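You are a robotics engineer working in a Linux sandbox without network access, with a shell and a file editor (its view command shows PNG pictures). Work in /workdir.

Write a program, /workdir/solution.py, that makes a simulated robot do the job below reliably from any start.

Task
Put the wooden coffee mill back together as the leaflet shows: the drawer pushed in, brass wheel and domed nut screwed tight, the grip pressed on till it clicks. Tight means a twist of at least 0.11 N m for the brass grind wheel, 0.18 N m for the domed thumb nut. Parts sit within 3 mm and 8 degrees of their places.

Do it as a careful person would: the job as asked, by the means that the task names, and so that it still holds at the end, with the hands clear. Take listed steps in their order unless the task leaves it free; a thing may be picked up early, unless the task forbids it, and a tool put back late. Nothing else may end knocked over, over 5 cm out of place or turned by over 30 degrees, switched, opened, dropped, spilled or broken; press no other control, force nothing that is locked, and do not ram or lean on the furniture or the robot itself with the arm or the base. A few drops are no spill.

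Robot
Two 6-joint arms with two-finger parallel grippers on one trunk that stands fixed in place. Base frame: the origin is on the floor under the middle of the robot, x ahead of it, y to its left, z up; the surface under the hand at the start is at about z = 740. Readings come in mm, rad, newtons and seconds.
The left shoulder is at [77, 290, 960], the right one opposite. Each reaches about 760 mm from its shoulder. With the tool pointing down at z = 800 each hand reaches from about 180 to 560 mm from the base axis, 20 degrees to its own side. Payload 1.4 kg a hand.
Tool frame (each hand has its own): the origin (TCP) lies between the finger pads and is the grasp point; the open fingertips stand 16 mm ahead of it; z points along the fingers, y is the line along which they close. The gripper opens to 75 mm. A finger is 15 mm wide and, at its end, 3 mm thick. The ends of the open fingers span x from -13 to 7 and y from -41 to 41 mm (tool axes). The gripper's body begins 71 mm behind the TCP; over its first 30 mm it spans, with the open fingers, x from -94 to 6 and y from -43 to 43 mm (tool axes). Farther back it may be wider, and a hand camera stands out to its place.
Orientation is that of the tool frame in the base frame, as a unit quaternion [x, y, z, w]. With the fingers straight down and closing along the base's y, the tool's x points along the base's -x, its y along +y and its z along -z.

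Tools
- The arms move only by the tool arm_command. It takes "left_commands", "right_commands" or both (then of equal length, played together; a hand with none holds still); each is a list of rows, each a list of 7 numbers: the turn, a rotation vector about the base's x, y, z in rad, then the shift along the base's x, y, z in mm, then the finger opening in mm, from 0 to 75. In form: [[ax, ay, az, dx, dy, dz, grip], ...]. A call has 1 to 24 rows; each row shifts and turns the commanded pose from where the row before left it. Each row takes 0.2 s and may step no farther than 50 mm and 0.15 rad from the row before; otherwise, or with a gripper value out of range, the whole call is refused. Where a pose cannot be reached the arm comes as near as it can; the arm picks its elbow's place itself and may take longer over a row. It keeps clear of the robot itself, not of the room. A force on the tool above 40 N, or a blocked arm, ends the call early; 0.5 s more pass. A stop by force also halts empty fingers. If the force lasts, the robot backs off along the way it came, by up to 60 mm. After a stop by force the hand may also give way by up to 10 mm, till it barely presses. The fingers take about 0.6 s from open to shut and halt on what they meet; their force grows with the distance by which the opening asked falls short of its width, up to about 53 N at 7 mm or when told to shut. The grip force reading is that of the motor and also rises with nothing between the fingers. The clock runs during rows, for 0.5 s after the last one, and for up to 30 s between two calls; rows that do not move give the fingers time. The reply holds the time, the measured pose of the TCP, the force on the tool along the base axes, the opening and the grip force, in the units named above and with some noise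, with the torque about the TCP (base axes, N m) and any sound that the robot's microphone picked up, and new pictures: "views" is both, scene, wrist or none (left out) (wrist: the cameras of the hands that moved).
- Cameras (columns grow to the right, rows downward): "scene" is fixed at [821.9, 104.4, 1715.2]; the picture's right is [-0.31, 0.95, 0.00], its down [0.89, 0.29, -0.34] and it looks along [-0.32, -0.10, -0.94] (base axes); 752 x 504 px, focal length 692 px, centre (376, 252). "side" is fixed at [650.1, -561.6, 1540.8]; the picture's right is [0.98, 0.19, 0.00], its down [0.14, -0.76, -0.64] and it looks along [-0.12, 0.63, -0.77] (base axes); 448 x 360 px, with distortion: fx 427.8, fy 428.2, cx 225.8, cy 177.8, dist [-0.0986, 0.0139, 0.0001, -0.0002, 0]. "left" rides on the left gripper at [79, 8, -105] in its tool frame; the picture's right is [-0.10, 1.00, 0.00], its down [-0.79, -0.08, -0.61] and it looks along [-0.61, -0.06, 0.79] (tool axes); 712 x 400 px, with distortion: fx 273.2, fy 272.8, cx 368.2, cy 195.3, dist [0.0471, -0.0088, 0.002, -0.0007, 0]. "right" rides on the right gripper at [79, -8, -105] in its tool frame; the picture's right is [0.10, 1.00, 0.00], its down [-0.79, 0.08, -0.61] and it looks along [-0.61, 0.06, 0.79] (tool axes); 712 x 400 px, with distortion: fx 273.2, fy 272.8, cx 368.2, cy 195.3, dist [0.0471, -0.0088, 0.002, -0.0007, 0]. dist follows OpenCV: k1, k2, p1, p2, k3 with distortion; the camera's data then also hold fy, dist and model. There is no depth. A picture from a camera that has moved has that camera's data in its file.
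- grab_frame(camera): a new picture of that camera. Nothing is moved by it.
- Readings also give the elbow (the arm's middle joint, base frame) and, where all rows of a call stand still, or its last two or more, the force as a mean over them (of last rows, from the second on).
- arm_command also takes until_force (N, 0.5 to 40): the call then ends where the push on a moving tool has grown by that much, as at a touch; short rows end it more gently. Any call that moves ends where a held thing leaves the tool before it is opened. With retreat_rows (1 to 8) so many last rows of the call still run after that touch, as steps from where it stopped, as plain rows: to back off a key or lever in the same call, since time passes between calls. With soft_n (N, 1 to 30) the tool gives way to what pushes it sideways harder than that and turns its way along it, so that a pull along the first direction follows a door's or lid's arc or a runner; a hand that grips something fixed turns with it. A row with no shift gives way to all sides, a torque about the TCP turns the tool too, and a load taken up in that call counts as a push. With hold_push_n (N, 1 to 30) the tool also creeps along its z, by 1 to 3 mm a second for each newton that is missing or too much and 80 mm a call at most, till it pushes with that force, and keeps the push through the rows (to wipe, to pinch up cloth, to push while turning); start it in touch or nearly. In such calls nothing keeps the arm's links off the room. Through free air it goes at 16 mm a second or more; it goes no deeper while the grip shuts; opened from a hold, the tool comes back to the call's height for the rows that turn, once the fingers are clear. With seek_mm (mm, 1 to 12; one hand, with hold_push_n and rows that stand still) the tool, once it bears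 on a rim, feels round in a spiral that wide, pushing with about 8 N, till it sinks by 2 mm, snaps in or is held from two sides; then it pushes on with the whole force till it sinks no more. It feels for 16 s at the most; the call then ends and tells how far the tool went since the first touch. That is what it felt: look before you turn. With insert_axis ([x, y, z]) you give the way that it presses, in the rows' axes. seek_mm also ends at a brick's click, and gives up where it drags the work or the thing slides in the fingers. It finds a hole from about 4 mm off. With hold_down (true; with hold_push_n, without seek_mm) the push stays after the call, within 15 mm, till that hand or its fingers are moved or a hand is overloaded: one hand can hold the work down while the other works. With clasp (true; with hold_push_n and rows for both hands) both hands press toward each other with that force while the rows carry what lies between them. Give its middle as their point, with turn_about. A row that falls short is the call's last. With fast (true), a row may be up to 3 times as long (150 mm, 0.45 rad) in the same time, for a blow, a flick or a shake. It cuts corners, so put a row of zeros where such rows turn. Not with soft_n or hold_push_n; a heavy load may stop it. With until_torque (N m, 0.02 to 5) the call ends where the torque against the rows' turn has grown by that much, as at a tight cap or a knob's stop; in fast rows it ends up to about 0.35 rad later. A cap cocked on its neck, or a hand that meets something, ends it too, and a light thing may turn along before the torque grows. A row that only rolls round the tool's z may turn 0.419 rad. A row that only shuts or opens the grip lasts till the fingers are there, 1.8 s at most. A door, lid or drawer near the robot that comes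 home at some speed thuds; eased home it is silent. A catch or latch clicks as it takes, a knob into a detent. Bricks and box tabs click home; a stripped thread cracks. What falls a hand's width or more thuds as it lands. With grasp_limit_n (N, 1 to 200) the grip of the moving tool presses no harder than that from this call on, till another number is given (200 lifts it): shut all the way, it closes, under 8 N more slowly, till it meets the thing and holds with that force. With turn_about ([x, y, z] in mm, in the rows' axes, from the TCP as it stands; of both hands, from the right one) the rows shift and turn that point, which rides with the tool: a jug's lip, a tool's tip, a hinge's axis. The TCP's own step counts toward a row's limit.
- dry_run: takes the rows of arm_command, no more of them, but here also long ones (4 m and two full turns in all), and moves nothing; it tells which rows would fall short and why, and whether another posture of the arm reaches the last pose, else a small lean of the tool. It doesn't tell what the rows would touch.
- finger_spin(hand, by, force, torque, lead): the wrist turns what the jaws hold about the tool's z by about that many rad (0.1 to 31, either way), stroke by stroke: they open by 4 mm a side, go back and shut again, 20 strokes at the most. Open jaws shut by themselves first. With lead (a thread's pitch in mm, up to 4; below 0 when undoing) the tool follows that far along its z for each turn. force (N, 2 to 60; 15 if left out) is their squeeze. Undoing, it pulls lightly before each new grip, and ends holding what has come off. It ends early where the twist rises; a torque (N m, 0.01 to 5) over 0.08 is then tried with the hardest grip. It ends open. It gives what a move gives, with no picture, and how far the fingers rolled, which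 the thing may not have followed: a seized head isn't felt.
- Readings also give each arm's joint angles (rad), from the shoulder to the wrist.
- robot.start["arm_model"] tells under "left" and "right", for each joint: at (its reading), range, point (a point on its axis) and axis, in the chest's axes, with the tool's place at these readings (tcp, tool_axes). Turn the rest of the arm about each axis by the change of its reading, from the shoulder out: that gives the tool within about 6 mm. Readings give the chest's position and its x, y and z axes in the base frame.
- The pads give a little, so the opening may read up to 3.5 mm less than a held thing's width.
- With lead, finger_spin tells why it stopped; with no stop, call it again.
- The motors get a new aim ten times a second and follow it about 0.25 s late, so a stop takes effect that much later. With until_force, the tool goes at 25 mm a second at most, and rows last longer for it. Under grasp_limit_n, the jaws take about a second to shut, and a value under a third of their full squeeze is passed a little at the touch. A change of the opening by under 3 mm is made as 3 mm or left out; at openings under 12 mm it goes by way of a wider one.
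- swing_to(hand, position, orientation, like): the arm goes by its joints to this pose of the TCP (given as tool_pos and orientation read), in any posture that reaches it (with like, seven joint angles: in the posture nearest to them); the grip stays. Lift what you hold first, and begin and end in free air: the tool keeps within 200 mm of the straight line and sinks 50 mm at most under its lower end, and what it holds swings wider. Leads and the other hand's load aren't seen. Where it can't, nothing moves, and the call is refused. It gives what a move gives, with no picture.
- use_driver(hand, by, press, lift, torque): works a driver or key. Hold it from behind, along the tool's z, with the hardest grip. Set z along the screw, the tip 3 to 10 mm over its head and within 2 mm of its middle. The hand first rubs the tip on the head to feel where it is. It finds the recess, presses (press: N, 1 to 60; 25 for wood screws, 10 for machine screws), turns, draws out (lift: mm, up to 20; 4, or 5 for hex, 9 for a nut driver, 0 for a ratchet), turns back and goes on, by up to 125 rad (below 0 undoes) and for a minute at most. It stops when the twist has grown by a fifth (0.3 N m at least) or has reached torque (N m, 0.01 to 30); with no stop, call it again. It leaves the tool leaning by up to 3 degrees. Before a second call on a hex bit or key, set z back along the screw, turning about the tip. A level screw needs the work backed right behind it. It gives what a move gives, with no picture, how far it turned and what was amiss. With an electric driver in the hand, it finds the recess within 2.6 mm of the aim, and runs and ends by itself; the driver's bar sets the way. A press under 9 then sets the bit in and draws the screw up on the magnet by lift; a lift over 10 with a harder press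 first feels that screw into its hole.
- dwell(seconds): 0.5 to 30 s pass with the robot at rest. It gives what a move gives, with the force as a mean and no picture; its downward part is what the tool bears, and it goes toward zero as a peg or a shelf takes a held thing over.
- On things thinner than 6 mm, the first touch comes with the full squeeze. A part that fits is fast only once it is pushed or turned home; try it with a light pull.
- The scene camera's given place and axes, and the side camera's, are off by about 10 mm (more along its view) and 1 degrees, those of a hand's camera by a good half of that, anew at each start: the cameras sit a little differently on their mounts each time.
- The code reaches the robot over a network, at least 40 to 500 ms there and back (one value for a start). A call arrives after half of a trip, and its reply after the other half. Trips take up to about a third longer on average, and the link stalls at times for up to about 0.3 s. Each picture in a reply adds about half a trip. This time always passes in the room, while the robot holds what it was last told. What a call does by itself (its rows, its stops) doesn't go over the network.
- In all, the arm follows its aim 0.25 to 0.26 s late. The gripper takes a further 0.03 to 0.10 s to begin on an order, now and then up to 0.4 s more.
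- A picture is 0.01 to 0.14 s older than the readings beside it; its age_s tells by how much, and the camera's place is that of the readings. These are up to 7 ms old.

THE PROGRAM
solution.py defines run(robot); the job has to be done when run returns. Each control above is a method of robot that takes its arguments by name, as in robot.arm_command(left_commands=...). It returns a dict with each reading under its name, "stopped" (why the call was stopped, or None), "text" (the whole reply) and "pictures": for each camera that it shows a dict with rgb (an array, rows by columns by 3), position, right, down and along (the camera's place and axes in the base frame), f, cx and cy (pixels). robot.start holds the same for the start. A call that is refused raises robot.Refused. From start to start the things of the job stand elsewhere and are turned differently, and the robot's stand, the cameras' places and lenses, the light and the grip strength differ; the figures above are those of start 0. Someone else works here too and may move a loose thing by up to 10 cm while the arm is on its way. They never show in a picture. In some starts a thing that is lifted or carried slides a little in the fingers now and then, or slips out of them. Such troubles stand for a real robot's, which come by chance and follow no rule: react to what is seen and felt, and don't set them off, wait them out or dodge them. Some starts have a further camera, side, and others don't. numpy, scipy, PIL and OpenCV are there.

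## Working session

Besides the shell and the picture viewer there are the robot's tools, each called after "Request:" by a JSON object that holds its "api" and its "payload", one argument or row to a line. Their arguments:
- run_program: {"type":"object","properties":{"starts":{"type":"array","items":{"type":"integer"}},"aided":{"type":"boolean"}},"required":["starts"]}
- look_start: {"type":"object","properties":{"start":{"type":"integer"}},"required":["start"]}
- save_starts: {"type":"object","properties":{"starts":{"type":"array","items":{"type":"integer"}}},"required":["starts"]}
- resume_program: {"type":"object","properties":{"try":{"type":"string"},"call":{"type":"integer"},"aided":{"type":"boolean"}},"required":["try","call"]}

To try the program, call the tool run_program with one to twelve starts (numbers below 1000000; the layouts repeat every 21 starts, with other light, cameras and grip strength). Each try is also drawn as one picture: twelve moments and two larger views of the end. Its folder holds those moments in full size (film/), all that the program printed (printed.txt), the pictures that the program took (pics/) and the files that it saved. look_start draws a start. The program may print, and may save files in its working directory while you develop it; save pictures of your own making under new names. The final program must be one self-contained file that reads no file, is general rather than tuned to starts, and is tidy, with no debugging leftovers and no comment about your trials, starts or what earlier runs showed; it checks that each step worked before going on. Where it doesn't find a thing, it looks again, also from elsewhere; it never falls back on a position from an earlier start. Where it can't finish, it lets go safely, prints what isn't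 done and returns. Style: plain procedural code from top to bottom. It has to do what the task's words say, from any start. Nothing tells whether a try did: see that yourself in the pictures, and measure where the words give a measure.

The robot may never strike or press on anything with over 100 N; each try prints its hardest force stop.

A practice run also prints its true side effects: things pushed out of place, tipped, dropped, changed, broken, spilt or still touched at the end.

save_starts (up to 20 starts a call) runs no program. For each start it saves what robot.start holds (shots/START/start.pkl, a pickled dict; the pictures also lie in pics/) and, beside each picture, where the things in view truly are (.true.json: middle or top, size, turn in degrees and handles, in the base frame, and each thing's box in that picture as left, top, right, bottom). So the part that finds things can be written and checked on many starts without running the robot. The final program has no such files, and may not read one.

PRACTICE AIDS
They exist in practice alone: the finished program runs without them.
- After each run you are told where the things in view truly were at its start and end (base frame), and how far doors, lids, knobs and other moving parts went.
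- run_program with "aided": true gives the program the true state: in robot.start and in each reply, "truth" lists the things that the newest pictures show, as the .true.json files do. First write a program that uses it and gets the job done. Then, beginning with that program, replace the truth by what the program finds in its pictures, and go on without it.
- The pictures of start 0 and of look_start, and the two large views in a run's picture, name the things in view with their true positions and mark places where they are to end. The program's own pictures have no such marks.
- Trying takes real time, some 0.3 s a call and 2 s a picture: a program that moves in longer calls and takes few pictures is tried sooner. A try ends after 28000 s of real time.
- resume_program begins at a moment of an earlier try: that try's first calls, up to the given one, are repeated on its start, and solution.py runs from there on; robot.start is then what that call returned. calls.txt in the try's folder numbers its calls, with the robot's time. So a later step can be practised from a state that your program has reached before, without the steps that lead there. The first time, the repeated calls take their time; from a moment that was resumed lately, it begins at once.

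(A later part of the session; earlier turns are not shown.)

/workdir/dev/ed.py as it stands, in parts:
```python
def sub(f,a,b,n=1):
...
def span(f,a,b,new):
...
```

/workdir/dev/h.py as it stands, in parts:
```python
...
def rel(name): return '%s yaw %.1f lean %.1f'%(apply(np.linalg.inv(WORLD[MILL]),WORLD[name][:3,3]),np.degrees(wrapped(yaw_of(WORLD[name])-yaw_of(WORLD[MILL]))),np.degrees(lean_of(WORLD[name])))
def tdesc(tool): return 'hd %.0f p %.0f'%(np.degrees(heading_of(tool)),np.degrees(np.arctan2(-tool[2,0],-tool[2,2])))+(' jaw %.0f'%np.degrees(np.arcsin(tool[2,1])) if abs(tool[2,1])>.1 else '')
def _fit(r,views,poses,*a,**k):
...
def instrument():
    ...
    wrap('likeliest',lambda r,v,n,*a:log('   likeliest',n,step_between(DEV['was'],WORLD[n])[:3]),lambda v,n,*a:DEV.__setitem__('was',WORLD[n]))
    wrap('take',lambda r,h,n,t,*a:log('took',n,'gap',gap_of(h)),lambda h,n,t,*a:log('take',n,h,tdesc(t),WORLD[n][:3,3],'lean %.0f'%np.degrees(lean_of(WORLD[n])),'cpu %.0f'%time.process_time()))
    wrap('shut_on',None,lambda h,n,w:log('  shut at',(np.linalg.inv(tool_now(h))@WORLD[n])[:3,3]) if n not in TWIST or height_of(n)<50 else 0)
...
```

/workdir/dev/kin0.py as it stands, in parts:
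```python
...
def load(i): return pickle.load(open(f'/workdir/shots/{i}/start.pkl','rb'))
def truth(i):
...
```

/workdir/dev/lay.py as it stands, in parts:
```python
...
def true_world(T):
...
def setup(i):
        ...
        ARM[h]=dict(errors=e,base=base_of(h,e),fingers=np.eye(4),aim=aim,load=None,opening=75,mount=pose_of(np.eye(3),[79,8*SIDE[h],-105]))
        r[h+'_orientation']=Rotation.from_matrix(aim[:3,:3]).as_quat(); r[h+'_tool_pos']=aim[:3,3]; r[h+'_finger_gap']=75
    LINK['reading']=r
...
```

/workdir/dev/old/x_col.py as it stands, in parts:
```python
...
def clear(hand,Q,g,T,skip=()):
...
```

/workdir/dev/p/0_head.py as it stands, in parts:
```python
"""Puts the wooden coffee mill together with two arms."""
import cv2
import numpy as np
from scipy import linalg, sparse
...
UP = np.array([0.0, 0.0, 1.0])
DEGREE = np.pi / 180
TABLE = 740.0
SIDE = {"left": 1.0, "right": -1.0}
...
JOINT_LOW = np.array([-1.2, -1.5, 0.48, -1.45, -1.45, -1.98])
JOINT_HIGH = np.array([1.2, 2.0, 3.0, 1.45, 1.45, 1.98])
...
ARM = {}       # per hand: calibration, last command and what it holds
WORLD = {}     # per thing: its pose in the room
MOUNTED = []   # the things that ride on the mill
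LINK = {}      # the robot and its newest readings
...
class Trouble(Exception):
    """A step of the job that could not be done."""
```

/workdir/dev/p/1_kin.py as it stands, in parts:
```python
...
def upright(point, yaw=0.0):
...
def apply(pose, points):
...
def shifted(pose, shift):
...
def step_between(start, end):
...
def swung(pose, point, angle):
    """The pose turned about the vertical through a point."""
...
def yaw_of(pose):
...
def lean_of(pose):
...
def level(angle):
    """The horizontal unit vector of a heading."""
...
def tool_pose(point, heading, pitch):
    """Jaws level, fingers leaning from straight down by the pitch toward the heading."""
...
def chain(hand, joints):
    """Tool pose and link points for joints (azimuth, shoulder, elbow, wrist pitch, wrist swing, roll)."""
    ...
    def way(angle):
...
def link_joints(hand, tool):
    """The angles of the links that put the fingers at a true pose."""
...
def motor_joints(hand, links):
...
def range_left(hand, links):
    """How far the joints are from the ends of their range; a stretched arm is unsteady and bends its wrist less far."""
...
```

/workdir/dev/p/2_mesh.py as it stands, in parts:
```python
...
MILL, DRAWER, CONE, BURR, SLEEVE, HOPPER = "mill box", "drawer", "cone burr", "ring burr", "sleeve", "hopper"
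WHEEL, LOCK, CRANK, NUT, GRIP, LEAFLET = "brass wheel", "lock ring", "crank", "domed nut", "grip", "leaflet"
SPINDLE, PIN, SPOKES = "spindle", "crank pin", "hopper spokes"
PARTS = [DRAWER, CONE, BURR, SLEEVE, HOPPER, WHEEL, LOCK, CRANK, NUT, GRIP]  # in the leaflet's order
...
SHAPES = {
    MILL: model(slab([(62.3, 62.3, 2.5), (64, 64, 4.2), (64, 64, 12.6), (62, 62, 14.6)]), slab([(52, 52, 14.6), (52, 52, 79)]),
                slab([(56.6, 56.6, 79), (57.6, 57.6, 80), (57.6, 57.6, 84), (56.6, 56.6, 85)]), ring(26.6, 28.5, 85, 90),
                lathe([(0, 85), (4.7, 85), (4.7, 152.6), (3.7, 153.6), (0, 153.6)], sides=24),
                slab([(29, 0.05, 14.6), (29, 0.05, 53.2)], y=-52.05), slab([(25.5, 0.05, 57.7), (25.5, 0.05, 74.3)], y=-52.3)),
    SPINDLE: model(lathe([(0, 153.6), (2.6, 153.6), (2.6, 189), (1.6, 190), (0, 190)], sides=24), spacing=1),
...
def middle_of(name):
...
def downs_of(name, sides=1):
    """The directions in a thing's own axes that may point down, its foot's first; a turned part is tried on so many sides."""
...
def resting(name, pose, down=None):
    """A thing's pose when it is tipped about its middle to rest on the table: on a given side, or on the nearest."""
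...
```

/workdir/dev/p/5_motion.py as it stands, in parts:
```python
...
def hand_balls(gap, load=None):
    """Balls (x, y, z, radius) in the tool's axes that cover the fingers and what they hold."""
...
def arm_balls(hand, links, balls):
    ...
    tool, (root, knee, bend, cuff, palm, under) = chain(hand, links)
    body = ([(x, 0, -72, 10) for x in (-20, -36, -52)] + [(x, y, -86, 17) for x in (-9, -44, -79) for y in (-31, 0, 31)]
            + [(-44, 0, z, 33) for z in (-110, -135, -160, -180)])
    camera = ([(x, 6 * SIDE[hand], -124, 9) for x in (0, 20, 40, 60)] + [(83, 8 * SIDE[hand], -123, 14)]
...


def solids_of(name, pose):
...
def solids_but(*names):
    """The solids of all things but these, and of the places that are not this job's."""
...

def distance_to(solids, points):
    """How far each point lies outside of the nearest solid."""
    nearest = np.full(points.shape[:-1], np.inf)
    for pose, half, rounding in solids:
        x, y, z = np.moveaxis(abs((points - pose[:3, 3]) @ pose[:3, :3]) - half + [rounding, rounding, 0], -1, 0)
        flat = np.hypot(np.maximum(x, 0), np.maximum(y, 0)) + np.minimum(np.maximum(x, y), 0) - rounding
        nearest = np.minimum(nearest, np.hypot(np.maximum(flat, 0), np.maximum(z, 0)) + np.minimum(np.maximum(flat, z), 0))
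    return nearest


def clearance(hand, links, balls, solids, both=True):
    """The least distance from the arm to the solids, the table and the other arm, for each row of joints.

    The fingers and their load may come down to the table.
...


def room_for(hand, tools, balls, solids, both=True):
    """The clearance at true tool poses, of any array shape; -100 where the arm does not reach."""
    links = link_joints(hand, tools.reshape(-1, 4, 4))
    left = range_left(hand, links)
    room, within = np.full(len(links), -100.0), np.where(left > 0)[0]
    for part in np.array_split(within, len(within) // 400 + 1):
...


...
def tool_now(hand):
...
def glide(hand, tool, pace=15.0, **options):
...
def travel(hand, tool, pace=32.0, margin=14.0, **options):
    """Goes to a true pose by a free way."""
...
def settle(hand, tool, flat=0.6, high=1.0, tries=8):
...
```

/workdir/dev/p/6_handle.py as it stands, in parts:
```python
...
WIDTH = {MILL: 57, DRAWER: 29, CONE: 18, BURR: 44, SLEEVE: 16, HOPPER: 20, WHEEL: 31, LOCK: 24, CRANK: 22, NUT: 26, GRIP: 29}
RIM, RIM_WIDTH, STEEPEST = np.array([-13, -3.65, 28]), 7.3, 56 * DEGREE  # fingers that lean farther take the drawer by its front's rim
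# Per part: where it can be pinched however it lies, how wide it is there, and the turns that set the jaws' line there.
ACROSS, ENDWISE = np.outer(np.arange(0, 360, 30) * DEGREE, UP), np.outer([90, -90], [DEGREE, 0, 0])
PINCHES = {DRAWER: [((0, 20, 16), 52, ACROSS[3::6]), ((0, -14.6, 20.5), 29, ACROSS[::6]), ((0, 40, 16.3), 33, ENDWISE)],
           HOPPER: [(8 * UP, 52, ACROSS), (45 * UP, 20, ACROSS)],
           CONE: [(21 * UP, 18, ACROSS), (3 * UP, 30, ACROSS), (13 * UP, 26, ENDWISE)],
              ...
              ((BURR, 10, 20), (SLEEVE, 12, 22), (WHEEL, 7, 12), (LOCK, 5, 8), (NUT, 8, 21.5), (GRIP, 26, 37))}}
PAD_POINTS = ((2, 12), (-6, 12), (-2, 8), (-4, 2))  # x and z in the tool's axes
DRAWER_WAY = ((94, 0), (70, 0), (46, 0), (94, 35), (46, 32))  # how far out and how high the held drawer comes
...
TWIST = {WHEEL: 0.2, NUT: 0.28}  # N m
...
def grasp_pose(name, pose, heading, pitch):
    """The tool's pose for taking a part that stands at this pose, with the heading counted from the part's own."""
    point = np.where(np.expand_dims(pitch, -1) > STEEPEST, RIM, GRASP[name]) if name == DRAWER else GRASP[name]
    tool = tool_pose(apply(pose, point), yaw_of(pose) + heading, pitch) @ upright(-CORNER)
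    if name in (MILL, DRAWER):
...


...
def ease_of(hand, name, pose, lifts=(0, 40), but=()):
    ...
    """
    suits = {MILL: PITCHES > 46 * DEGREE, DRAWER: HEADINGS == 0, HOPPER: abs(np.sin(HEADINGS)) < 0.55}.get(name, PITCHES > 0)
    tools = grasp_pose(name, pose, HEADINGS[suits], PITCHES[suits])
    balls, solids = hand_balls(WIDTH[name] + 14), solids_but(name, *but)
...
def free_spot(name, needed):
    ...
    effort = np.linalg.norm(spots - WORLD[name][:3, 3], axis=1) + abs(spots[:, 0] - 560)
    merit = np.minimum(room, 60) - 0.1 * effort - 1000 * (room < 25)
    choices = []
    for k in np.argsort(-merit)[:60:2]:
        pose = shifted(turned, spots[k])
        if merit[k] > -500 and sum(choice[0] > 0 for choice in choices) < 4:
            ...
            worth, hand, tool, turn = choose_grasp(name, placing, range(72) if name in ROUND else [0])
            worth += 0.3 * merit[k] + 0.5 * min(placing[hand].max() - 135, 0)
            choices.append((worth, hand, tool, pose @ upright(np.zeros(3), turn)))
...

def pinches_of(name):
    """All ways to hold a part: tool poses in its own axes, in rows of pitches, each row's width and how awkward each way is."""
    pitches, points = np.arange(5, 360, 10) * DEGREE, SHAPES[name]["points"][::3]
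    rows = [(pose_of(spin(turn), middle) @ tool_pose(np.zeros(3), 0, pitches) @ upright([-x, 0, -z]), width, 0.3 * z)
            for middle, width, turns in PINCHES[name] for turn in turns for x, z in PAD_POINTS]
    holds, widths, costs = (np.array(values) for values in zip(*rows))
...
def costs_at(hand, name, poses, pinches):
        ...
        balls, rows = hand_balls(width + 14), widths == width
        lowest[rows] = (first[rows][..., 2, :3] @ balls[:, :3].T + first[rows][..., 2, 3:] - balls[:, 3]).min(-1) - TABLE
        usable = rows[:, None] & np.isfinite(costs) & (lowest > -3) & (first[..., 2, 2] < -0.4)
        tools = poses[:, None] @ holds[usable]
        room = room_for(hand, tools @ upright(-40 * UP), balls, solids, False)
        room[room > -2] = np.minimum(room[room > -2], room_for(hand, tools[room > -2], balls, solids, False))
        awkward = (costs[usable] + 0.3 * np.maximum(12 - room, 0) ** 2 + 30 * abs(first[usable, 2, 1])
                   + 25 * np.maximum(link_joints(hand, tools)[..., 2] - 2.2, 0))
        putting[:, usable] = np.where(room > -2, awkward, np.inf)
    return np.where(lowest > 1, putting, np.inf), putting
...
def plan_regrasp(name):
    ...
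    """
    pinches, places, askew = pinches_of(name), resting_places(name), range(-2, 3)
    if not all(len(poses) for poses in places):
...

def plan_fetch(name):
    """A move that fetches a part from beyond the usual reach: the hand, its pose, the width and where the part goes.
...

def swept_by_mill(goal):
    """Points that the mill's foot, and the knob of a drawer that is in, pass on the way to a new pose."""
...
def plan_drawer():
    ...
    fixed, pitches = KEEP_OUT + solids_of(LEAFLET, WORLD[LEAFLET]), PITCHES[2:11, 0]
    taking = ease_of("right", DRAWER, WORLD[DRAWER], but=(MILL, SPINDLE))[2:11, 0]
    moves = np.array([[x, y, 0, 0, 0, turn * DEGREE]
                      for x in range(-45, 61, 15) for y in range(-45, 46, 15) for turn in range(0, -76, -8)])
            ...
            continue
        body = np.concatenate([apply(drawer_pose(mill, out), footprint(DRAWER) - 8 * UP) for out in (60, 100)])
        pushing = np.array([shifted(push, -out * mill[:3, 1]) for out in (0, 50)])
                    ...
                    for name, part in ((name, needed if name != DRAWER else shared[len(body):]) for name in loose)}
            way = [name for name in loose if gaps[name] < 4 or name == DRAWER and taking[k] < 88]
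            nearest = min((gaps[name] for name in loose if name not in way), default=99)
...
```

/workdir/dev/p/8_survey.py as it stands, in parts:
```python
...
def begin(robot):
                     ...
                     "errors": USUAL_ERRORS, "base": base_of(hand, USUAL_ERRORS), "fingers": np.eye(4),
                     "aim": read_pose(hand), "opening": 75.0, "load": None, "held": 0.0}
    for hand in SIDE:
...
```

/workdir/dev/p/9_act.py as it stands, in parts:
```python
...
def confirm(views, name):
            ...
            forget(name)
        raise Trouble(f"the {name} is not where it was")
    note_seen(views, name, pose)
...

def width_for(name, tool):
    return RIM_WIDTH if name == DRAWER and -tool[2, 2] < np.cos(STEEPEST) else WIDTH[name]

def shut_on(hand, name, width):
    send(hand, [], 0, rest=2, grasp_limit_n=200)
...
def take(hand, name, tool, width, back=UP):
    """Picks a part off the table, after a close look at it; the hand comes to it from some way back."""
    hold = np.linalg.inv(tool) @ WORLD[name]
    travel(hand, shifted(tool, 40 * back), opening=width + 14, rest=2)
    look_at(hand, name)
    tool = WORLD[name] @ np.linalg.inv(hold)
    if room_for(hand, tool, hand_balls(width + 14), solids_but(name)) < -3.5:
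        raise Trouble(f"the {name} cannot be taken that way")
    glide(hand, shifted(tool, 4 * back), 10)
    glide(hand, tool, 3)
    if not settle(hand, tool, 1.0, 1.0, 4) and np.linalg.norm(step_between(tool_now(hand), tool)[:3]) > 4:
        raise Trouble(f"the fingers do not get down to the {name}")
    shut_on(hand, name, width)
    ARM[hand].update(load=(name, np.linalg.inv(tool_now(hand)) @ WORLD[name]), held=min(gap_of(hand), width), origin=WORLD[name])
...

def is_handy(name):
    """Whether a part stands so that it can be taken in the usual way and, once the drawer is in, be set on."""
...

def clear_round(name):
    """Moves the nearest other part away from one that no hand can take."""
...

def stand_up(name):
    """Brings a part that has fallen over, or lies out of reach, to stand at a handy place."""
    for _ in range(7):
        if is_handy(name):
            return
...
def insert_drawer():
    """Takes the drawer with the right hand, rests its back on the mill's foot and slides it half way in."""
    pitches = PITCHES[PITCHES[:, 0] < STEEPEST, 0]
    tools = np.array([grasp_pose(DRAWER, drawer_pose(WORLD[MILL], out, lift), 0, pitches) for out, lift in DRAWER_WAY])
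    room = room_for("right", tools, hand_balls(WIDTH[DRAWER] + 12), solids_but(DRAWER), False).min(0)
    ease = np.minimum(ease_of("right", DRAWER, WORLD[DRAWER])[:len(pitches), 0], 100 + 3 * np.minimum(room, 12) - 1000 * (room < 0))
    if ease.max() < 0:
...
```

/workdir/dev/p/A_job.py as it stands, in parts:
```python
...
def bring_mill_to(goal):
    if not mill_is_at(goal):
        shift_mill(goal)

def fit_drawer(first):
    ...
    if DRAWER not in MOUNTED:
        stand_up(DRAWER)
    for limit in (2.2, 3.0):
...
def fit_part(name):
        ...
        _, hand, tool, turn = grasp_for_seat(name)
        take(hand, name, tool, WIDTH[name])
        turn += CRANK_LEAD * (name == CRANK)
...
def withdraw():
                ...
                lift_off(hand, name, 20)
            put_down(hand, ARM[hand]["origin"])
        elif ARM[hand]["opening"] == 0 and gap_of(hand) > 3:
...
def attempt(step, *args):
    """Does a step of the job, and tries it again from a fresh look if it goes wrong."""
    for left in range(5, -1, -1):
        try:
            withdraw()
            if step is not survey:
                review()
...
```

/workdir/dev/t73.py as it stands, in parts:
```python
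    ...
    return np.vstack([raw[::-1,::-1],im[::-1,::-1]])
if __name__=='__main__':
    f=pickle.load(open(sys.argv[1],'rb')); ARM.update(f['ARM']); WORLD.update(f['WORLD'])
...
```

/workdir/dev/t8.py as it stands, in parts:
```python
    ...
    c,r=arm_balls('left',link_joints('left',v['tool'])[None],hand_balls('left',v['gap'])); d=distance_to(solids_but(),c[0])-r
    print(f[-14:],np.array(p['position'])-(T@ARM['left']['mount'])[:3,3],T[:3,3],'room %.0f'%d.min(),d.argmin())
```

```bash
cd /workdir/dev; cat ed.py; cat > x.py <<'E'
from ed import *
# motion: body corners, blocked postures
sub('p/5_motion.py','''    body = ([(x, 0, -72, 10) for x in (-20, -36, -52)] + [(x, y, -86, 17) for x in (-9, -44, -79) for y in (-31, 0, 31)]
            + [(-44, 0, z, 33) for z in (-110, -135, -160, -180)])''','''    body = ([(x, 0, -72, 10) for x in (-20, -36, -52)] + [(x, y, -86, 17) for x in (-9, -44, -79) for y in (-31, 0, 31)]
            + [(-91, y, -74, 4) for y in (-40, 0, 40)] + [(-44, 0, z, 33) for z in (-110, -135, -160, -180)])''')
sub('p/5_motion.py','''    """The clearance at true tool poses, of any array shape; -100 where the arm does not reach."""
    links = link_joints(hand, tools.reshape(-1, 4, 4))
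    left = range_left(hand, links)
''','''    """The clearance at true tool poses, of any array shape; -100 out of reach, and near a posture that has just failed."""
    links = link_joints(hand, tools.reshape(-1, 4, 4))
    left = range_left(hand, links) * (abs(links - ARM[hand]["avoid"]).max(1) > 0.15)
''')
sub('p/8_survey.py','''"load": None, "held": 0.0}''','''"load": None, "held": 0.0, "avoid": np.inf}''')
sub('p/A_job.py','''    for left in range(5, -1, -1):
        try:
            withdraw()
''','''    for left in range(7, -1, -1):
        for arm in ARM.values():
            arm["avoid"] = arm.pop("failed", np.inf)
        try:
            withdraw()
''')
span('p/9_act.py','def width_for(name, tool):','def shut_on(hand','')
sub('p/9_act.py','''    if room_for(hand, tool, hand_balls(width + 14), solids_but(name)) < -3.5:
        raise Trouble(f"the {name} cannot be taken that way")
    glide(hand, shifted(tool, 4 * back), 10)
    glide(hand, tool, 3)
    if not settle(hand, tool, 1.0, 1.0, 4) and np.linalg.norm(step_between(tool_now(hand), tool)[:3]) > 4:
        raise Trouble(f"the fingers do not get down to the {name}")
''','''    links = link_joints(hand, tool)
    if range_left(hand, links) > -0.04 and clearance(hand, links[None], hand_balls(width + 14), solids_but(name)) > -3.5:
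        glide(hand, shifted(tool, 4 * back), 10)
        glide(hand, tool, 3)
        settle(hand, tool, 1.0, 1.0, 4)
    if np.linalg.norm(step_between(tool_now(hand), tool)[:3]) > 5:
        ARM[hand]["failed"] = planned
        raise Trouble(f"the fingers do not get to the {name} that way")
''')
sub('p/9_act.py','''    hold = np.linalg.inv(tool) @ WORLD[name]
    travel(hand, shifted(tool, 40 * back), opening''','''    hold, planned = np.linalg.inv(tool) @ WORLD[name], link_joints(hand, tool)
    travel(hand, shifted(tool, 40 * back), opening''')
sub('p/9_act.py','width_for(name, tool)','WIDTH[name]')
sub('p/9_act.py','''    pitches = PITCHES[PITCHES[:, 0] < STEEPEST, 0]
''','''    pitches = PITCHES[:, 0]
''')
sub('p/9_act.py','''WORLD[DRAWER])[:len(pitches), 0], 100''','''WORLD[DRAWER])[:, 0], 100''')
# handle
sub('p/6_handle.py','''RIM, RIM_WIDTH, STEEPEST = np.array([-13, -3.65, 28]), 7.3, 56 * DEGREE  # fingers that lean farther take the drawer by its front's rim
''','')
sub('p/6_handle.py','''PINCHES = {DRAWER: [((0, 20, 16), 52, ACROSS[3::6]), ((0, -14.6, 20.5), 29, ACROSS[::6]), ((0, 40, 16.3), 33, ENDWISE)],
''','''PINCHES = {DRAWER: [((0, 20, 16), 52, ACROSS[3::6]), ((0, -14.6, 20.5), 29, ACROSS[::6]), ((0, 40, 16.3), 33, ENDWISE)],
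''')
sub('p/6_handle.py','''PAD_POINTS = ''','''# A far drawer can also be had by the rim of its front, or by its knob with the jaws at any slant round that.
SLANTED = (Rotation.from_rotvec(np.outer(np.arange(0, 360, 7.5), [0, DEGREE, 0])) * Rotation.from_rotvec(ACROSS[3])).as_rotvec()
FAR_PINCHES = [((-13, -3.65, 32), 7.3, ACROSS[::6]), ((13, -3.65, 32), 7.3, ACROSS[::6]), ((0, -23.8, 20.5), 19.6, SLANTED)]
PAD_POINTS = ''')
sub('p/6_handle.py','''    point = np.where(np.expand_dims(pitch, -1) > STEEPEST, RIM, GRASP[name]) if name == DRAWER else GRASP[name]
    tool = tool_pose(apply(pose, point), yaw_of''','''    tool = tool_pose(apply(pose, GRASP[name]), yaw_of''')
sub('p/6_handle.py','''    suits = {MILL: PITCHES > 46 * DEGREE, DRAWER: HEADINGS == 0, HOPPER: abs(np.sin(HEADINGS)) < 0.55}.get(name, PITCHES > 0)
''','''    suits = {DRAWER: (HEADINGS == 0) & (PITCHES < 56 * DEGREE), HOPPER: abs(np.sin(HEADINGS)) < 0.55}.get(name, PITCHES > 0)
''')
sub('p/6_handle.py','''def pinches_of(name):
    """All ways to hold a part: tool poses in its own axes, in rows of pitches, each row's width and how awkward each way is."""
    pitches, points = np.arange(5, 360, 10) * DEGREE, SHAPES[name]["points"][::3]
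''','''def pinches_of(name, places, step):
    """Ways to hold a part at some places: tool poses in its own axes, in rows of pitches, each row's width and how awkward each is."""
    pitches, points = np.arange(5, 360, step) * DEGREE, SHAPES[name]["points"][::3]
''')
sub('p/6_handle.py','in PINCHES[name] for turn in turns','in places for turn in turns')
sub('p/6_handle.py','pinches_of(name), resting','pinches_of(name, PINCHES[name], 10), resting')
sub('p/6_handle.py','''        room[room > -2] = np.minimum(room[room > -2], room_for(hand, tools[room > -2], balls, solids, False))''','''        room[room > 0] = np.minimum(room[room > 0], room_for(hand, tools[room > 0], balls, solids, False))''')
sub('p/6_handle.py','np.where(room > -2, awkward','np.where(room > 0, awkward')
span('p/6_handle.py','def plan_fetch(name):','def swept_by_mill(goal):','''def lowest_of(tools, balls):
    """How high over the table some balls on the tool are, at their lowest."""
    return (tools[..., 2, :3] @ balls[:, :3].T + tools[..., 2, 3:] - balls[:, 3]).min(-1) - TABLE


def far_pinches(name):
    """For each width at which outstretched fingers may pinch a part, the tool's poses.

    With tilted jaws the fingers can lean farther out before the hand's camera comes down on the table.
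    """
    if name == DRAWER:
        holds, widths, costs = pinches_of(name, PINCHES[name] + FAR_PINCHES, 2)
        return {width: WORLD[name] @ holds[(widths == width)[:, None] & np.isfinite(costs)] for width in np.unique(widths)}
    middle, width, _ = PINCHES[name][0]
    balls, top = hand_balls(width + 14), apply(WORLD[name], SHAPES[name]["points"])[:, 2].max()
    headings, pitches, rolls = np.meshgrid(*(np.arange(*span) * DEGREE for span in ((-60, 61, 4), (48, 72, 1.5), (-45, 46, 7.5))))
    tools = tool_pose(apply(WORLD[name], middle), headings, pitches) @ upright(np.zeros(3), rolls) @ upright([-3, 0, -12])
    tools = shifted(tools, (2 - lowest_of(tools, balls))[..., None] * UP)[TABLE + 3 + (width + 7) * abs(tools[..., 2, 1]) < top]
    centres = balls[:, :3] @ np.swapaxes(tools[:, :3, :3], 1, 2) + tools[:, None, :3, 3]
    return {width: tools[(distance_to(solids_of(name, WORLD[name]), centres) - balls[:, 3]).min(1) > 1]}


def plan_fetch(name):
    """A short move that brings a part within the usual reach: the hand, its pose, the width and where the part goes."""
    solids, points, best = solids_but(name), SHAPES[name]["points"][::5], (0,)
    turns = np.arange(-45, 61, 15) * DEGREE if name == DRAWER else np.zeros(1)
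    for hand, (width, tools) in product(SIDE, far_pinches(name).items()):
        balls = hand_balls(width + 14)
        tools = tools[(lowest_of(tools, balls) > 1.5) & (tools[:, 2, 2] < -0.25)]
        room = np.min([room_for(hand, tools @ upright(back * UP), balls, solids, False) for back in (0, -40)], axis=0)
        merit = 5 * np.minimum(room, 4) + np.minimum(room, 10) - (15 if name == DRAWER else 60) * abs(tools[:, 2, 1])
        for k in [k for k in np.argsort(-merit)[:3] if room[k] > 0.5]:
            shifts = np.multiply.outer([35, 60, 90], level(np.arange(130, 251, 20) * DEGREE - 0.3 * SIDE[hand])).reshape(-1, 1, 3)
            moved = shifted(swung(tools[k], tools[k, :3, 3], turns), shifts).reshape(-1, 4, 4)
            for tool, spare in zip(moved, room_for(hand, moved, balls, solids, False)):
                pose, worth = tool @ np.linalg.inv(tools[k]) @ WORLD[name], merit[k] + 3 * min(spare, 6)
                if spare > 1 and worth + 140 > best[0] and distance_to(solids, apply(pose, points)).min() > 15:
                    worth += max(ease_of(hand, name, pose).max(), 60 - 0.1 * (pose[0, 3] - 600) - 10 * abs(yaw_of(pose) - 0.3))
                    if worth > best[0]:
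                        best = (worth, hand, tools[k], width, pose)
    return best[1:]


''')
sub('p/6_handle.py','''        lowest[rows] = (first[rows][..., 2, :3] @ balls[:, :3].T + first[rows][..., 2, 3:] - balls[:, 3]).min(-1) - TABLE
''','''        lowest[rows] = lowest_of(first[rows], balls)
''')
sub('p/0_head.py','import cv2\n','from itertools import product\n\nimport cv2\n')
# plan_drawer
sub('p/6_handle.py','''    taking = ease_of("right", DRAWER, WORLD[DRAWER], but=(MILL, SPINDLE))[2:11, 0]
''','''    easy = ease_of("right", DRAWER, WORLD[DRAWER], but=(MILL, SPINDLE))[2:11, 0] > 88
    taking = np.array([grasp_pose(DRAWER, shifted(WORLD[DRAWER], lift * UP), 0, pitches) for lift in (0, 40)])
''')
sub('p/6_handle.py','''        body = np.concatenate([apply(drawer_pose''','''        handy = easy & (room_for("right", taking, balls, solids, False).min(0) > 2)
        body = np.concatenate([apply(drawer_pose''')
sub('p/6_handle.py','name == DRAWER and taking[k] < 88]','name == DRAWER and not handy[k]]')
E
python3 x.py; grep -n "ease_of(.*MILL\b" p/*.py | head
```

```text
def sub(f,a,b,n=1):
    f='/workdir/dev/'+f; s=open(f).read(); assert a in s,(f,a); open(f,'w').write(s.replace(a,b) if n==0 else s.replace(a,b,n))
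def span(f,a,b,new):
    f='/workdir/dev/'+f; s=open(f).read(); i=s.index(a); j=s.index(b,i) if b else len(s); open(f,'w').write(s[:i]+new+s[j:])
p/6_handle.py:326:    easy = ease_of("right", DRAWER, WORLD[DRAWER], but=(MILL, SPINDLE))[2:11, 0] > 88
```

```bash
cd /workdir/dev; cat > x.py <<'E'
from ed import *
sub('p/6_handle.py','''    merit = np.minimum(room, 60) - 0.1 * effort - 1000 * (room < 25)
    choices = []
    for k in np.argsort(-merit)[:60:2]:
''','''    merit = np.minimum(room, 60) + np.minimum(room, 25) - 0.1 * effort - 1000 * (room < 12)
    choices = []
    for k in np.argsort(-merit)[:400 if name == DRAWER else 80:2]:
''')
sub('p/6_handle.py','''0.5 * min(placing[hand].max() - 135, 0)''','''0.5 * min(placing["right" if name == DRAWER else hand].max() - 135, 0)''')
E
python3 x.py
cat > sim.py <<'E'
# offline planner simulation: python3 sim.py first last mode
from lay import *
import copy,traceback
CKS=[f for f in sorted(glob.glob('/workdir/runs/0[5-9]*/ck_cal.pkl'))]
def start_of(f): return int(f.split('_start')[1].split('/')[0])
BY={}
for f in CKS: BY.setdefault(start_of(f)%21,[]).append(f)
EV=[]; S={}
def ev(*a):
    EV.append(' '.join(str(x) for x in a))
    if S.get('v'): sys.stdout.write(EV[-1]+'\n'); sys.stdout.flush()
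def print(*a,**k): ev('!!',*a)
def tdesc(tool): return 'hd %.0f p %.0f'%(np.degrees(heading_of(tool)),np.degrees(np.arccos(-tool[2,2])))+(' jaw %.0f'%np.degrees(np.arcsin(tool[2,1])) if abs(tool[2,1])>.1 else '')
def pdesc(n,P=None):
    P=WORLD[n] if P is None else P; m=apply(P,middle_of(n)); return '(%.0f,%.0f,%.0f%s)'%(m[0],m[1],np.degrees(yaw_of(P)),' lean %.0f'%np.degrees(lean_of(P)) if lean_of(P)>.1 else '')
def put(hand,tool):
    T=chain(hand,motor_joints(hand,link_joints(hand,tool)))[0]; ARM[hand]['aim']=T; r=LINK['reading']
    r[hand+'_tool_pos']=T[:3,3]; r[hand+'_orientation']=Rotation.from_matrix(T[:3,:3]).as_quat()
    if ARM[hand]['load']: WORLD[ARM[hand]['load'][0]]=tool_now(hand)@ARM[hand]['load'][1]
def send(hand,aims,opening=None,rest=1,**o):
    if opening is not None:
        ARM[hand]['opening']=opening; LINK['reading'][hand+'_finger_gap']=min(opening,75) if opening else S.get('width',0)
def follow(hand,tools,pace=20,push=None,opening=None,**o):
    send(hand,[],opening); L=link_joints(hand,tools); q=motor_joints(hand,L); over=np.maximum(JOINT_LOW-q,q-JOINT_HIGH).max(0)
    if over.max()>0.005: ev('  LIMIT',sys._getframe(1).f_code.co_name,sys._getframe(2).f_code.co_name,hand,'j%d %.2f'%(over.argmax(),over.max()))
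    if ARM[hand]['load'] and sys._getframe(1).f_code.co_name=='travel' and S['rng'].random()<S['slip'] and S['slips']>0:
        n=ARM[hand]['load'][0]; S['slips']-=1; put(hand,tools[S['rng'].integers(len(tools))]); ARM[hand]['load']=None; drop(n); forget(n); raise Trouble(f'the {n} slipped out')
    put(hand,tools[-1])
def free_of(n,P,margin=1): return distance_to(solids_but(n),apply(P,SHAPES[n]['points'][::2])).min()>margin
def drop(n):
    rng=S['rng']; m=apply(WORLD[n],middle_of(n))
    for k in range(999):
        d=downs_of(n); d=d[0] if rng.random()<.4 else d[rng.integers(len(d))]
        P=upright([*(m[:2]+rng.normal(0,20+k,2)),0],yaw_of(WORLD[n])+rng.normal(0,.4 if d[2]==-1 else 9))@resting(n,upright(-middle_of(n)),d)
        if free_of(n,P): S['hidden'][n]=P; ev('  dropped',n,pdesc(n,P)); return
def settle(hand,tool,*a): put(hand,tool); return True
def shut_on(hand,n,w): S['width']=w; send(hand,[],0); S['width']=0
def look(c): return {}
def both_views(h): return []
def jitter(n,s):
    rng=S['rng']; P=resting(n,WORLD[n]); note_pose(n,swung(shifted(P,np.r_[rng.normal(0,s,2),0]),P[:3,3],rng.normal(0,s*.7*DEGREE)))
def confirm(v,n):
    if n==S.get('victim'):
        S['victim']=None; rng=S['rng']
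        for k in range(999):
            P=shifted(WORLD[n],rng.uniform(40,100)*level(rng.uniform(0,7))); m=apply(P,middle_of(n))
            if free_of(n,P,8) and np.linalg.norm(m-[77,290*np.sign(m[1]),960])<765: S['hidden'][n]=P; ev('  moved',n,pdesc(n),pdesc(n,P)); forget(n); raise Trouble('not where it was')
    jitter(n,1.2 if n!=MILL else .5)
def look_at(h,n): confirm([],n)
def review():
    WORLD[SPINDLE]=WORLD[MILL]; WORLD.update(S['hidden']); S['hidden']={}
    for n in loose_things(): note_pose(n,resting(n,WORLD[n]))
def inspect_drawer(): return True
def measure_drawer(v,f): WORLD[DRAWER]=drawer_pose(WORLD[MILL],0)
def inspect_hold(h): pass
def find_seated(v,n,*a): WORLD[n]=seat_pose(n,min(height_of(n),SET_ON[n]) if n in TWIST or n==GRIP else HOME[n],turn_of(n))
def screw_down(n): widest_stroke(n); WORLD[n]=seat_pose(n,HOME[n])
def clicked(): return True
def anchor(h): pass
def wrap(fname,before=None,after=None):
    f=globals()[fname]
    def g(*a,**k):
        if before: before(*a,**k)
        r=f(*a,**k)
        if after: after(r,*a,**k)
        return r
    globals()[fname]=g
wrap('take',lambda h,n,t,w,*a:ev('take',n,pdesc(n),h,tdesc(t),'w',w,'by',sys._getframe(2).f_code.co_name,'elbow %.2f'%link_joints(h,t)[2],'room %.0f'%room_for(h,t,hand_balls(w+14),solids_but(n),False)))
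wrap('put_down',lambda h,P:ev('  put',pdesc(ARM[h]['load'][0],P)))
wrap('shift_mill',lambda g:ev('shift',step_between(WORLD[MILL],g)[:2].round(),'%.0f'%np.degrees(step_between(WORLD[MILL],g)[5])))
def trial(seed,mode='',v=False,parts=None):
    rng=np.random.default_rng(seed); lay=seed%21; EV.clear(); S.update(v=v,rng=rng,hidden={},slip=0,slips=0,victim=None)
    globals()['RANDOM']=np.random.default_rng(seed)
    c=pickle.load(open(rng.choice(BY[lay]),'rb')); a=pickle.load(open(rng.choice(CKS),'rb'))
    ARM.clear(); ARM.update(a['ARM']); WORLD.clear(); WORLD.update(c['WORLD']); MOUNTED[:]=[SPINDLE]; LINK.update(reading=a['reading'],heard='')
    own=start_of(BY[lay][0]); T=true_world(kin0.truth(lay)) if lay<20 else None
    for n in PARTS:
        if n not in WORLD: WORLD[n]=shifted(T[n],(WORLD[MILL]-T[MILL])[:3,3])
    d=(a['WORLD'][MILL][:3,3]-np.array(MILLS[a['f']]) if 0 else np.zeros(3))
    for h in SIDE: ARM[h].update(avoid=np.inf,held=0,load=None)
    if 'd' in mode: S['victim']=DRAWER
    if 'm' in mode: S['victim']=PARTS[rng.integers(1,10)]
    if 's' in mode: S.update(slip=.25,slips=3)
    t=time.process_time(); first=WORLD[MILL]; ok=True
    try:
        for name in parts or PARTS:
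            attempt(fit_drawer,first) if name==DRAWER else attempt(fit_part,name)
    except Trouble as e: ok=False; ev('FAILED',name,e)
    except Exception: ok=False; ev('CRASH',traceback.format_exc())
    return ok,time.process_time()-t
if __name__=='__main__':
    a,b=int(sys.argv[1]),int(sys.argv[2]); mode=sys.argv[3] if len(sys.argv)>3 else ''
    for seed in range(a,b):
        ok,t=trial(seed,mode,'v' in mode,[DRAWER] if 'D' in mode else None)
        tag='OK' if ok else 'FAIL'; bad=[e for e in EV if '!!' in e and 'slipped' not in e and 'not where' not in e or 'LIMIT' in e]
        sys.stdout.write('%d L%d %s %.0fs puts %d %s\n'%(seed,seed%21,tag,t,sum(' put ' in e for e in EV),' | '.join(dict.fromkeys(bad))[:230])); sys.stdout.flush()
        open(f'/tmp/sim_{mode.replace("v","")}_{seed}.txt','w').write('\n'.join(EV)+'\n')
E
python3 -c "
from sim import *
import builtins; builtins.print({k:len(v) for k,v in sorted(BY.items())})"; export OMP_NUM_THREADS=1; time python3 sim.py 0 1 v
```

```text
{0: 3, 1: 2, 2: 2, 3: 3, 4: 3, 5: 3, 6: 2, 7: 2, 8: 3, 9: 1, 10: 2, 11: 2, 12: 3, 13: 2, 14: 2, 15: 2, 16: 2, 17: 1, 18: 2, 19: 1, 20: 1}
Trying again, as 'robot'.
Trying again, as 'robot'.
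Trying again, as 'robot'.
Trying again, as 'robot'.
Trying again, as 'robot'.
Trying again, as 'robot'.
Trying again, as 'robot'.
CRASH Traceback (most recent call last):
  File "/workdir/dev/p/5_motion.py", line 244, in anchor
    LINK["reading"] = LINK["robot"].swing_to(hand=hand, position=aim[:3, 3].tolist(), like=LINK["reading"][hand + "_joint angles"],
                      ~~~~^^^^^^^^^
KeyError: 'robot'

During handling of the above exception, another exception occurred:

Traceback (most recent call last):
  File "/workdir/dev/sim.py", line 87, in trial
    attempt(fit_drawer,first) if name==DRAWER else attempt(fit_part,name)
    ~~~~~~~^^^^^^^^^^^^^^^^^^
  File "/workdir/dev/p/A_job.py", line 76, in attempt
    withdraw()
    ~~~~~~~~^^
  File "/workdir/dev/p/A_job.py", line 67, in withdraw
    anchor(hand)
    ~~~~~~^^^^^^
  File "/workdir/dev/p/5_motion.py", line 246, in anchor
    except LINK["robot"].Refused as refusal:
           ~~~~^^^^^^^^^
KeyError: 'robot'

0 L0 FAIL 0s puts 0 
real	0m0.383s
user	0m0.332s
sys	0m0.043s
```

```bash
cd /workdir/dev; sed -i 's/^from lay import \*$/from lay import *; load_core(globals())/' sim.py; export OMP_NUM_THREADS=1; time python3 sim.py 0 1 v
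```

```text
take drawer (744,-95,-12) right hd 78 p 55 jaw -37 w 19.6 by stand_up elbow 0.68 room 11
  put (720,-150,-12)
shift [0. 0.] -40
take drawer (721,-148,-11) right hd -11 p 55 w 29 by insert_drawer elbow 0.90 room 16
shift [-29.   1.] 40
take cone burr (522,-142,-0) right hd 15 p 43 w 18 by fit_part elbow 1.93 room 23
take ring burr (441,-139,-0) right hd 15 p 46 w 44 by fit_part elbow 2.34 room 7
take sleeve (674,-113,0) right hd 15 p 43 w 16 by fit_part elbow 0.80 room 14
take hopper (445,-236,-88) left hd -68 p 52 w 20 by fit_part elbow 1.09 room 20
take brass wheel (428,92,-0) left hd -75 p 31 w 31 by fit_part elbow 1.98 room 10
take lock ring (397,279,-0) left hd -75 p 43 w 24 by fit_part elbow 2.21 room 8
take crank (518,154,61) left hd -69 p 40 w 22 by fit_part elbow 1.82 room 16
take domed nut (620,-8,-0) right hd 40 p 40 w 26 by fit_part elbow 0.75 room 9
take grip (492,251,0) left hd -15 p 40 w 29 by fit_part elbow 2.24 room 22
0 L0 OK 61s puts 1 
real	1m2.440s
user	1m0.642s
sys	0m0.415s
```

```bash
cd /workdir/dev; export OMP_NUM_THREADS=1; python3 -m cProfile -s cumtime sim.py 0 1 x | head -45 | cut -c1-140
```

```text
0 L0 OK 61s puts 1 
         11438021 function calls (11421833 primitive calls) in 61.797 seconds

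   Ordered by: cumulative time

   ncalls  tottime  percall  cumtime  percall filename:lineno(function)
    437/1    0.007    0.000   61.954   61.954 {built-in method builtins.exec}
        1    0.000    0.000   61.954   61.954 sim.py:1(<module>)
        1    0.000    0.000   61.272   61.272 sim.py:71(trial)
       10    0.000    0.000   61.270    6.127 A_job.py:70(attempt)
     2455    0.125    0.000   48.051    0.020 5_motion.py:65(room_for)
    23160   44.921    0.002   47.198    0.002 5_motion.py:40(distance_to)
     2945    0.381    0.000   46.363    0.016 5_motion.py:50(clearance)
        1    0.001    0.001   44.560   44.560 A_job.py:8(fit_drawer)
      494    0.055    0.000   35.314    0.071 6_handle.py:107(ease_of)
       85    0.005    0.000   32.367    0.381 6_handle.py:144(grasp_for_seat)
        1    0.001    0.001   25.889   25.889 6_handle.py:378(plan_rest)
       67    0.001    0.000   25.203    0.376 6_handle.py:366(ease_in_turn)
        9    0.000    0.000   16.395    1.822 A_job.py:31(fit_part)
       85    0.051    0.001   15.203    0.179 6_handle.py:128(choose_grasp)
        1    0.127    0.127   13.153   13.153 6_handle.py:322(plan_drawer)
       10    0.000    0.000    9.836    0.984 9_act.py:98(stand_up)
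      271    0.019    0.000    5.897    0.022 6_handle.py:312(knob_push)
        9    0.000    0.000    5.619    0.624 9_act.py:313(set_on)
       11    0.000    0.000    5.195    0.472 9_act.py:81(is_handy)
    11351    1.065    0.000    5.016    0.000 1_kin.py:69(chain)
        9    0.015    0.002    4.010    0.446 5_motion.py:257(watch)
     4559    0.268    0.000    3.845    0.001 1_kin.py:106(gravity_load)
     3051    0.052    0.000    3.837    0.001 1_kin.py:143(range_left)
     3518    0.022    0.000    3.752    0.001 1_kin.py:139(motor_joints)
       56    0.002    0.000    3.266    0.058 5_motion.py:208(travel)
        1    0.008    0.008    3.264    3.264 6_handle.py:233(plan_regrasp)
       56    0.005    0.000    3.126    0.056 5_motion.py:76(route)
     5405    0.678    0.000    2.888    0.001 5_motion.py:16(arm_balls)
      252    0.006    0.000    2.857    0.011 5_motion.py:84(passable)
     2182    0.002    0.000    2.845    0.001 {built-in method builtins.all}
      715    0.003    0.000    2.843    0.004 5_motion.py:87(<genexpr>)
   261462    0.644    0.000    2.356    0.000 numeric.py:1482(moveaxis)
       10    0.016    0.002    2.302    0.230 6_handle.py:199(costs_at)
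    15645    0.004    0.000    2.198    0.000 {built-in method builtins.max}
       20    0.000    0.000    2.194    0.110 6_handle.py:123(can_take)
       60    0.000    0.000    2.193    0.037 6_handle.py:125(<genexpr>)
     6622    0.158    0.000    2.011    0.000 1_kin.py:134(link_joints)
     8705    0.689    0.000    1.829    0.000 1_kin.py:89(unchain)
    68106    1.750    0.000    1.750    0.000 1_kin.py:74(way)
```

```bash
cd /workdir/dev; cat > x.py <<'E'
from ed import *
span('p/5_motion.py','def distance_to(solids, points):','def clearance(','''def distance_to(solids, points):
    """How far each point lies outside of the nearest solid."""
    columns = np.ascontiguousarray(points.reshape(-1, 3).T, np.float32)
    nearest = np.full(columns.shape[1], np.inf, np.float32)
    for pose, half, rounding in solids:
        inward = np.float32(np.linalg.inv(pose))
        x, y, z = abs(inward[:3, :3] @ columns + inward[:3, 3:]) - np.float32(half - [rounding, rounding, 0])[:, None]
        flat = np.sqrt(np.maximum(x, 0) ** 2 + np.maximum(y, 0) ** 2) + np.minimum(np.maximum(x, y), 0) - np.float32(rounding)
        nearest = np.minimum(nearest, np.sqrt(np.maximum(flat, 0) ** 2 + np.maximum(z, 0) ** 2) + np.minimum(np.maximum(flat, z), 0))
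    return nearest.reshape(points.shape[:-1]).astype(float)


''')
E
python3 x.py; export OMP_NUM_THREADS=1; python3 -m cProfile -s tottime sim.py 0 1 x | head -16 | cut -c1-140
```

```text
0 L0 OK 25s puts 1 
         11352162 function calls (11335970 primitive calls) in 25.335 seconds

   Ordered by: internal time

   ncalls  tottime  percall  cumtime  percall filename:lineno(function)
    23160    9.636    0.000   11.783    0.001 5_motion.py:40(distance_to)
    68106    1.735    0.000    1.735    0.000 1_kin.py:74(way)
    11351    1.036    0.000    4.907    0.000 1_kin.py:69(chain)
   169444    0.799    0.000    1.734    0.000 _linalg.py:557(inv)
     5405    0.641    0.000    2.748    0.001 5_motion.py:16(arm_balls)
     8705    0.627    0.000    1.703    0.000 1_kin.py:89(unchain)
    88897    0.599    0.000    0.599    0.000 {method 'reduce' of 'numpy.ufunc' objects}
      569    0.554    0.001    0.554    0.001 {built-in method scipy.spatial._distance_pybind.cdist_euclidean}
    48783    0.548    0.000    0.986    0.000 1_kin.py:54(level)
    31503    0.518    0.000    1.479    0.000 numeric.py:1556(cross)
```

```bash
cd /workdir/dev; export OMP_NUM_THREADS=1; cat > par.sh <<'E'
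#!/bin/bash
# par.sh from to mode
export OMP_NUM_THREADS=1 OPENBLAS_NUM_THREADS=1
m=$(( ($1+$2)/2 )); python3 sim.py $1 $m $3 > /tmp/o0.txt 2>&1 & python3 sim.py $m $2 $3 > /tmp/o1.txt 2>&1; wait; cat /tmp/o0.txt /tmp/o1.txt > /tmp/o_$3.txt
grep -vE "OK [0-9]+s puts [0-2] $" /tmp/o_$3.txt; echo "$(grep -c ' OK ' /tmp/o_$3.txt) of $(grep -cE ' (OK|FAIL) ' /tmp/o_$3.txt)"
E
chmod +x par.sh; time ./par.sh 0 42 x; awk '{printf "%s:%s ",$2,$6}' /tmp/o_x.txt
```

```text
42 of 42
L0:1 L1:0 L2:0 L3:1 L4:0 L5:0 L6:0 L7:0 L8:1 L9:0 L10:0 L11:0 L12:0 L13:1 L14:0 L15:0 L16:0 L17:0 L18:2 L19:1 L20:1 L0:1 L1:0 L2:0 L3:1 L4:0 L5:0 L6:0 L7:0 L8:1 L9:0 L10:0 L11:0 L12:0 L13:1 L14:0 L15:0 L16:0 L17:0 L18:1 L19:1 L20:1 
real	5m0.828s
user	9m47.215s
sys	0m5.702s
```

```bash
cd /workdir/dev; for s in 0 3 13 20 18 21 24 34 41; do echo "- $s"; head -5 /tmp/sim_x_$s.txt | grep -vE "fit_part"; done; time ./par.sh 100 184 dD
```

```text
- 0
take drawer (744,-95,-12) right hd 78 p 55 jaw -37 w 19.6 by stand_up elbow 0.68 room 11
  put (720,-150,-12)
shift [0. 0.] -40
take drawer (721,-148,-11) right hd -11 p 52 w 29 by insert_drawer elbow 0.78 room 19
shift [-29.   1.] 40
- 3
take drawer (736,-76,9) right hd 9 p 63 w 7.3 by stand_up elbow 0.68 room 4
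  put (676,-84,9)
shift [  0. -30.] -32
take drawer (676,-86,9) right hd 9 p 43 w 29 by insert_drawer elbow 0.80 room 20
shift [ 1. 30.] 32
- 13
take drawer (747,-69,14) right hd -76 p 60 jaw 60 w 19.6 by stand_up elbow 0.84 room 10
  put (667,-110,14)
take drawer (667,-108,14) right hd 14 p 52 w 29 by insert_drawer elbow 1.23 room 7
- 20
take drawer (741,-49,-32) right hd 58 p 56 jaw -15 w 19.6 by stand_up elbow 0.67 room 10
  put (631,-81,-2)
shift [0. 0.] -8
take drawer (631,-82,-3) right hd -3 p 52 w 29 by insert_drawer elbow 1.44 room 6
- 18
take drawer (719,-85,11) right hd 11 p 55 w 29 by move_aside elbow 0.88 room -0
  put (672,-198,20)
shift [ 30. -30.] -32
take drawer (673,-198,20) right hd 20 p 37 w 29 by insert_drawer elbow 0.72 room 14
shift [-31.  30.] 32
- 21
take drawer (743,-94,-12) right hd 78 p 44 jaw -38 w 19.6 by stand_up elbow 0.69 room 11
  put (726,-127,3)
shift [-15.   0.] -32
take drawer (725,-127,2) right hd 2 p 49 w 29 by insert_drawer elbow 0.71 room 13
shift [ -1. -15.] 32
- 24
take drawer (736,-77,9) right hd 9 p 61 w 7.3 by stand_up elbow 0.69 room 10
  put (671,-66,24)
shift [  0. -30.] -32
take drawer (671,-65,23) right hd 23 p 43 w 29 by insert_drawer elbow 0.73 room 14
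shift [-1. 29.] 33
- 34
take drawer (748,-69,14) right hd 14 p 63 w 7.3 by stand_up elbow 0.67 room 4
  put (707,-113,14)
take drawer (707,-112,14) right hd 14 p 49 w 29 by insert_drawer elbow 0.94 room 21
- 41
take drawer (741,-49,-32) right hd 58 p 56 jaw -15 w 19.6 by stand_up elbow 0.69 room 10
  put (631,-81,-2)
shift [0. 0.] -8
take drawer (633,-81,-3) right hd -3 p 52 w 29 by insert_drawer elbow 1.43 room 6
104 L20 FAIL 19s puts 1 !! Trying again, as no hand can take the drawer as it lies.
120 L15 FAIL 89s puts 0 !! Trying again, as there is no free place for the drawer.
129 L3 FAIL 18s puts 0 !! Trying again, as no hand can take the drawer as it lies.
81 of 84
real	7m56.248s
user	14m20.445s
sys	0m3.735s
```

```bash
cd /workdir/dev; for s in 104 120 129; do echo "- $s"; uniq /tmp/sim_dD_$s.txt | head -12; done; grep -h moved /tmp/sim_dD_*.txt | awk '{print $4}' | tr '\n' ' '
```

```text
- 104
take drawer (741,-49,-32) right hd 58 p 57 jaw -7 w 19.6 by stand_up elbow 0.70 room 10
  moved drawer (741,-49,-32) (746,33,-32)
!! Trying again, as not where it was.
take domed nut (697,118,-0) left hd -15 p 46 w 26 by move_aside elbow 0.77 room 10
  put (560,300,15)
!! Trying again, as no hand can take the drawer as it lies.
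FAILED drawer no hand can take the drawer as it lies
- 120
shift [ 15. -30.] -48
take drawer (628,-85,12) right hd 12 p 37 w 29 by insert_drawer elbow 0.99 room 6
  moved drawer (628,-85,12) (640,-26,12)
!! Trying again, as not where it was.
!! Trying again, as there is no free place for the drawer.
FAILED drawer there is no free place for the drawer
- 129
take drawer (736,-77,9) right hd 9 p 63 w 7.3 by stand_up elbow 0.64 room 4
  moved drawer (736,-77,9) (798,-147,9)
!! Trying again, as not where it was.
!! Trying again, as no hand can take the drawer as it lies.
FAILED drawer no hand can take the drawer as it lies
(678,-61,-4) (762,-186,33) (649,-136,11) (684,-165,-26) (746,33,-32) (713,-160,-12) (697,-73,22) (717,-110,13) (728,-16,9) (728,-72,22) (634,-253,-17) (605,-220,39) (724,-81,11) (732,-67,-13) (693,-218,29) (714,-123,-14) (653,-90,14) (672,-197,-33) (703,-97,14) (659,-189,-11) (640,-26,12) (763,-158,-4) (684,-241,33) (693,-166,11) (673,-161,-26) (677,-21,-32) (777,-63,-12) (679,-68,22) (732,-254,13) (798,-147,9) (756,-204,22) (696,-145,-17) (736,-184,39) (649,-124,11) (651,-151,-13) (674,-155,29) (733,-107,-14) (705,-202,14) (633,-215,-33) (776,-104,14) (622,-227,-11) (665,-110,12) (704,-175,-4) (738,-243,33) (673,-108,11) (640,-257,-26) (679,-38,-32) (719,-178,-12) (707,-109,21) (765,-88,13) (704,-145,9) (758,-136,22) (730,-226,-17) (642,-132,39) (740,-24,11) (632,-57,-13) (691,-230,29) (746,-145,-15) (686,-97,14) (646,-157,-34) (688,-23,14) (690,-154,-11) (668,-118,12) (684,-160,-4) (743,-211,33) (766,-143,11) (602,-256,-26) (690,-110,-32) (779,-117,-12) (683,-205,22) (742,-72,13) (668,-129,9) (680,-135,22) (740,-212,-17) (689,-223,39) (740,-123,11) (754,-97,-13) (596,-253,29) (783,-156,-14) (699,-144,14) (635,-207,-33) (672,-69,14) (598,-139,-11) (721,-61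,12) 
```

```bash
cd /workdir/dev; cat > x.py <<'E'
from ed import *
span('p/9_act.py','def is_handy(name):','def clear_round(','''def is_handy(name, *but):
    """Whether a part stands so that it can be taken in the usual way and, once the drawer is in, be set on."""
    return can_take(name, *but) and (DRAWER not in MOUNTED or grasp_for_seat(name)[0] > 0)


''')
sub('p/9_act.py','''def stand_up(name):
    """Brings a part that has fallen over, or lies out of reach, to stand at a handy place."""''','''def stand_up(name, *but):
    """Brings a part that has fallen over, or lies out of reach, to stand at a handy place; some things may still be in the way."""''')
sub('p/9_act.py','        if is_handy(name):','        if is_handy(name, *but):')
sub('p/A_job.py','stand_up(DRAWER)','stand_up(DRAWER, MILL, SPINDLE)')
E
python3 x.py; export OMP_NUM_THREADS=1; python3 sim.py 120 121 dDv; time ./par.sh 200 242 m
```

```text
shift [ 15. -30.] -48
take drawer (628,-85,12) right hd 12 p 37 w 29 by insert_drawer elbow 0.99 room 6
  moved drawer (628,-85,12) (640,-26,12)
!! Trying again, as not where it was.
take drawer (640,-26,12) right hd -78 p 36 jaw 30 w 19.6 by stand_up elbow 0.70 room 12
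  put (619,-109,-3)
take drawer (618,-107,-4) right hd -4 p 43 w 29 by move_aside elbow 1.36 room 20
  put (672,-218,20)
take drawer (672,-218,21) right hd 21 p 40 w 29 by insert_drawer elbow 0.79 room 19
shift [-17.  31.] 48
120 L15 OK 22s puts 2 
42 of 42
real	5m34.375s
user	10m41.399s
sys	0m5.258s
```

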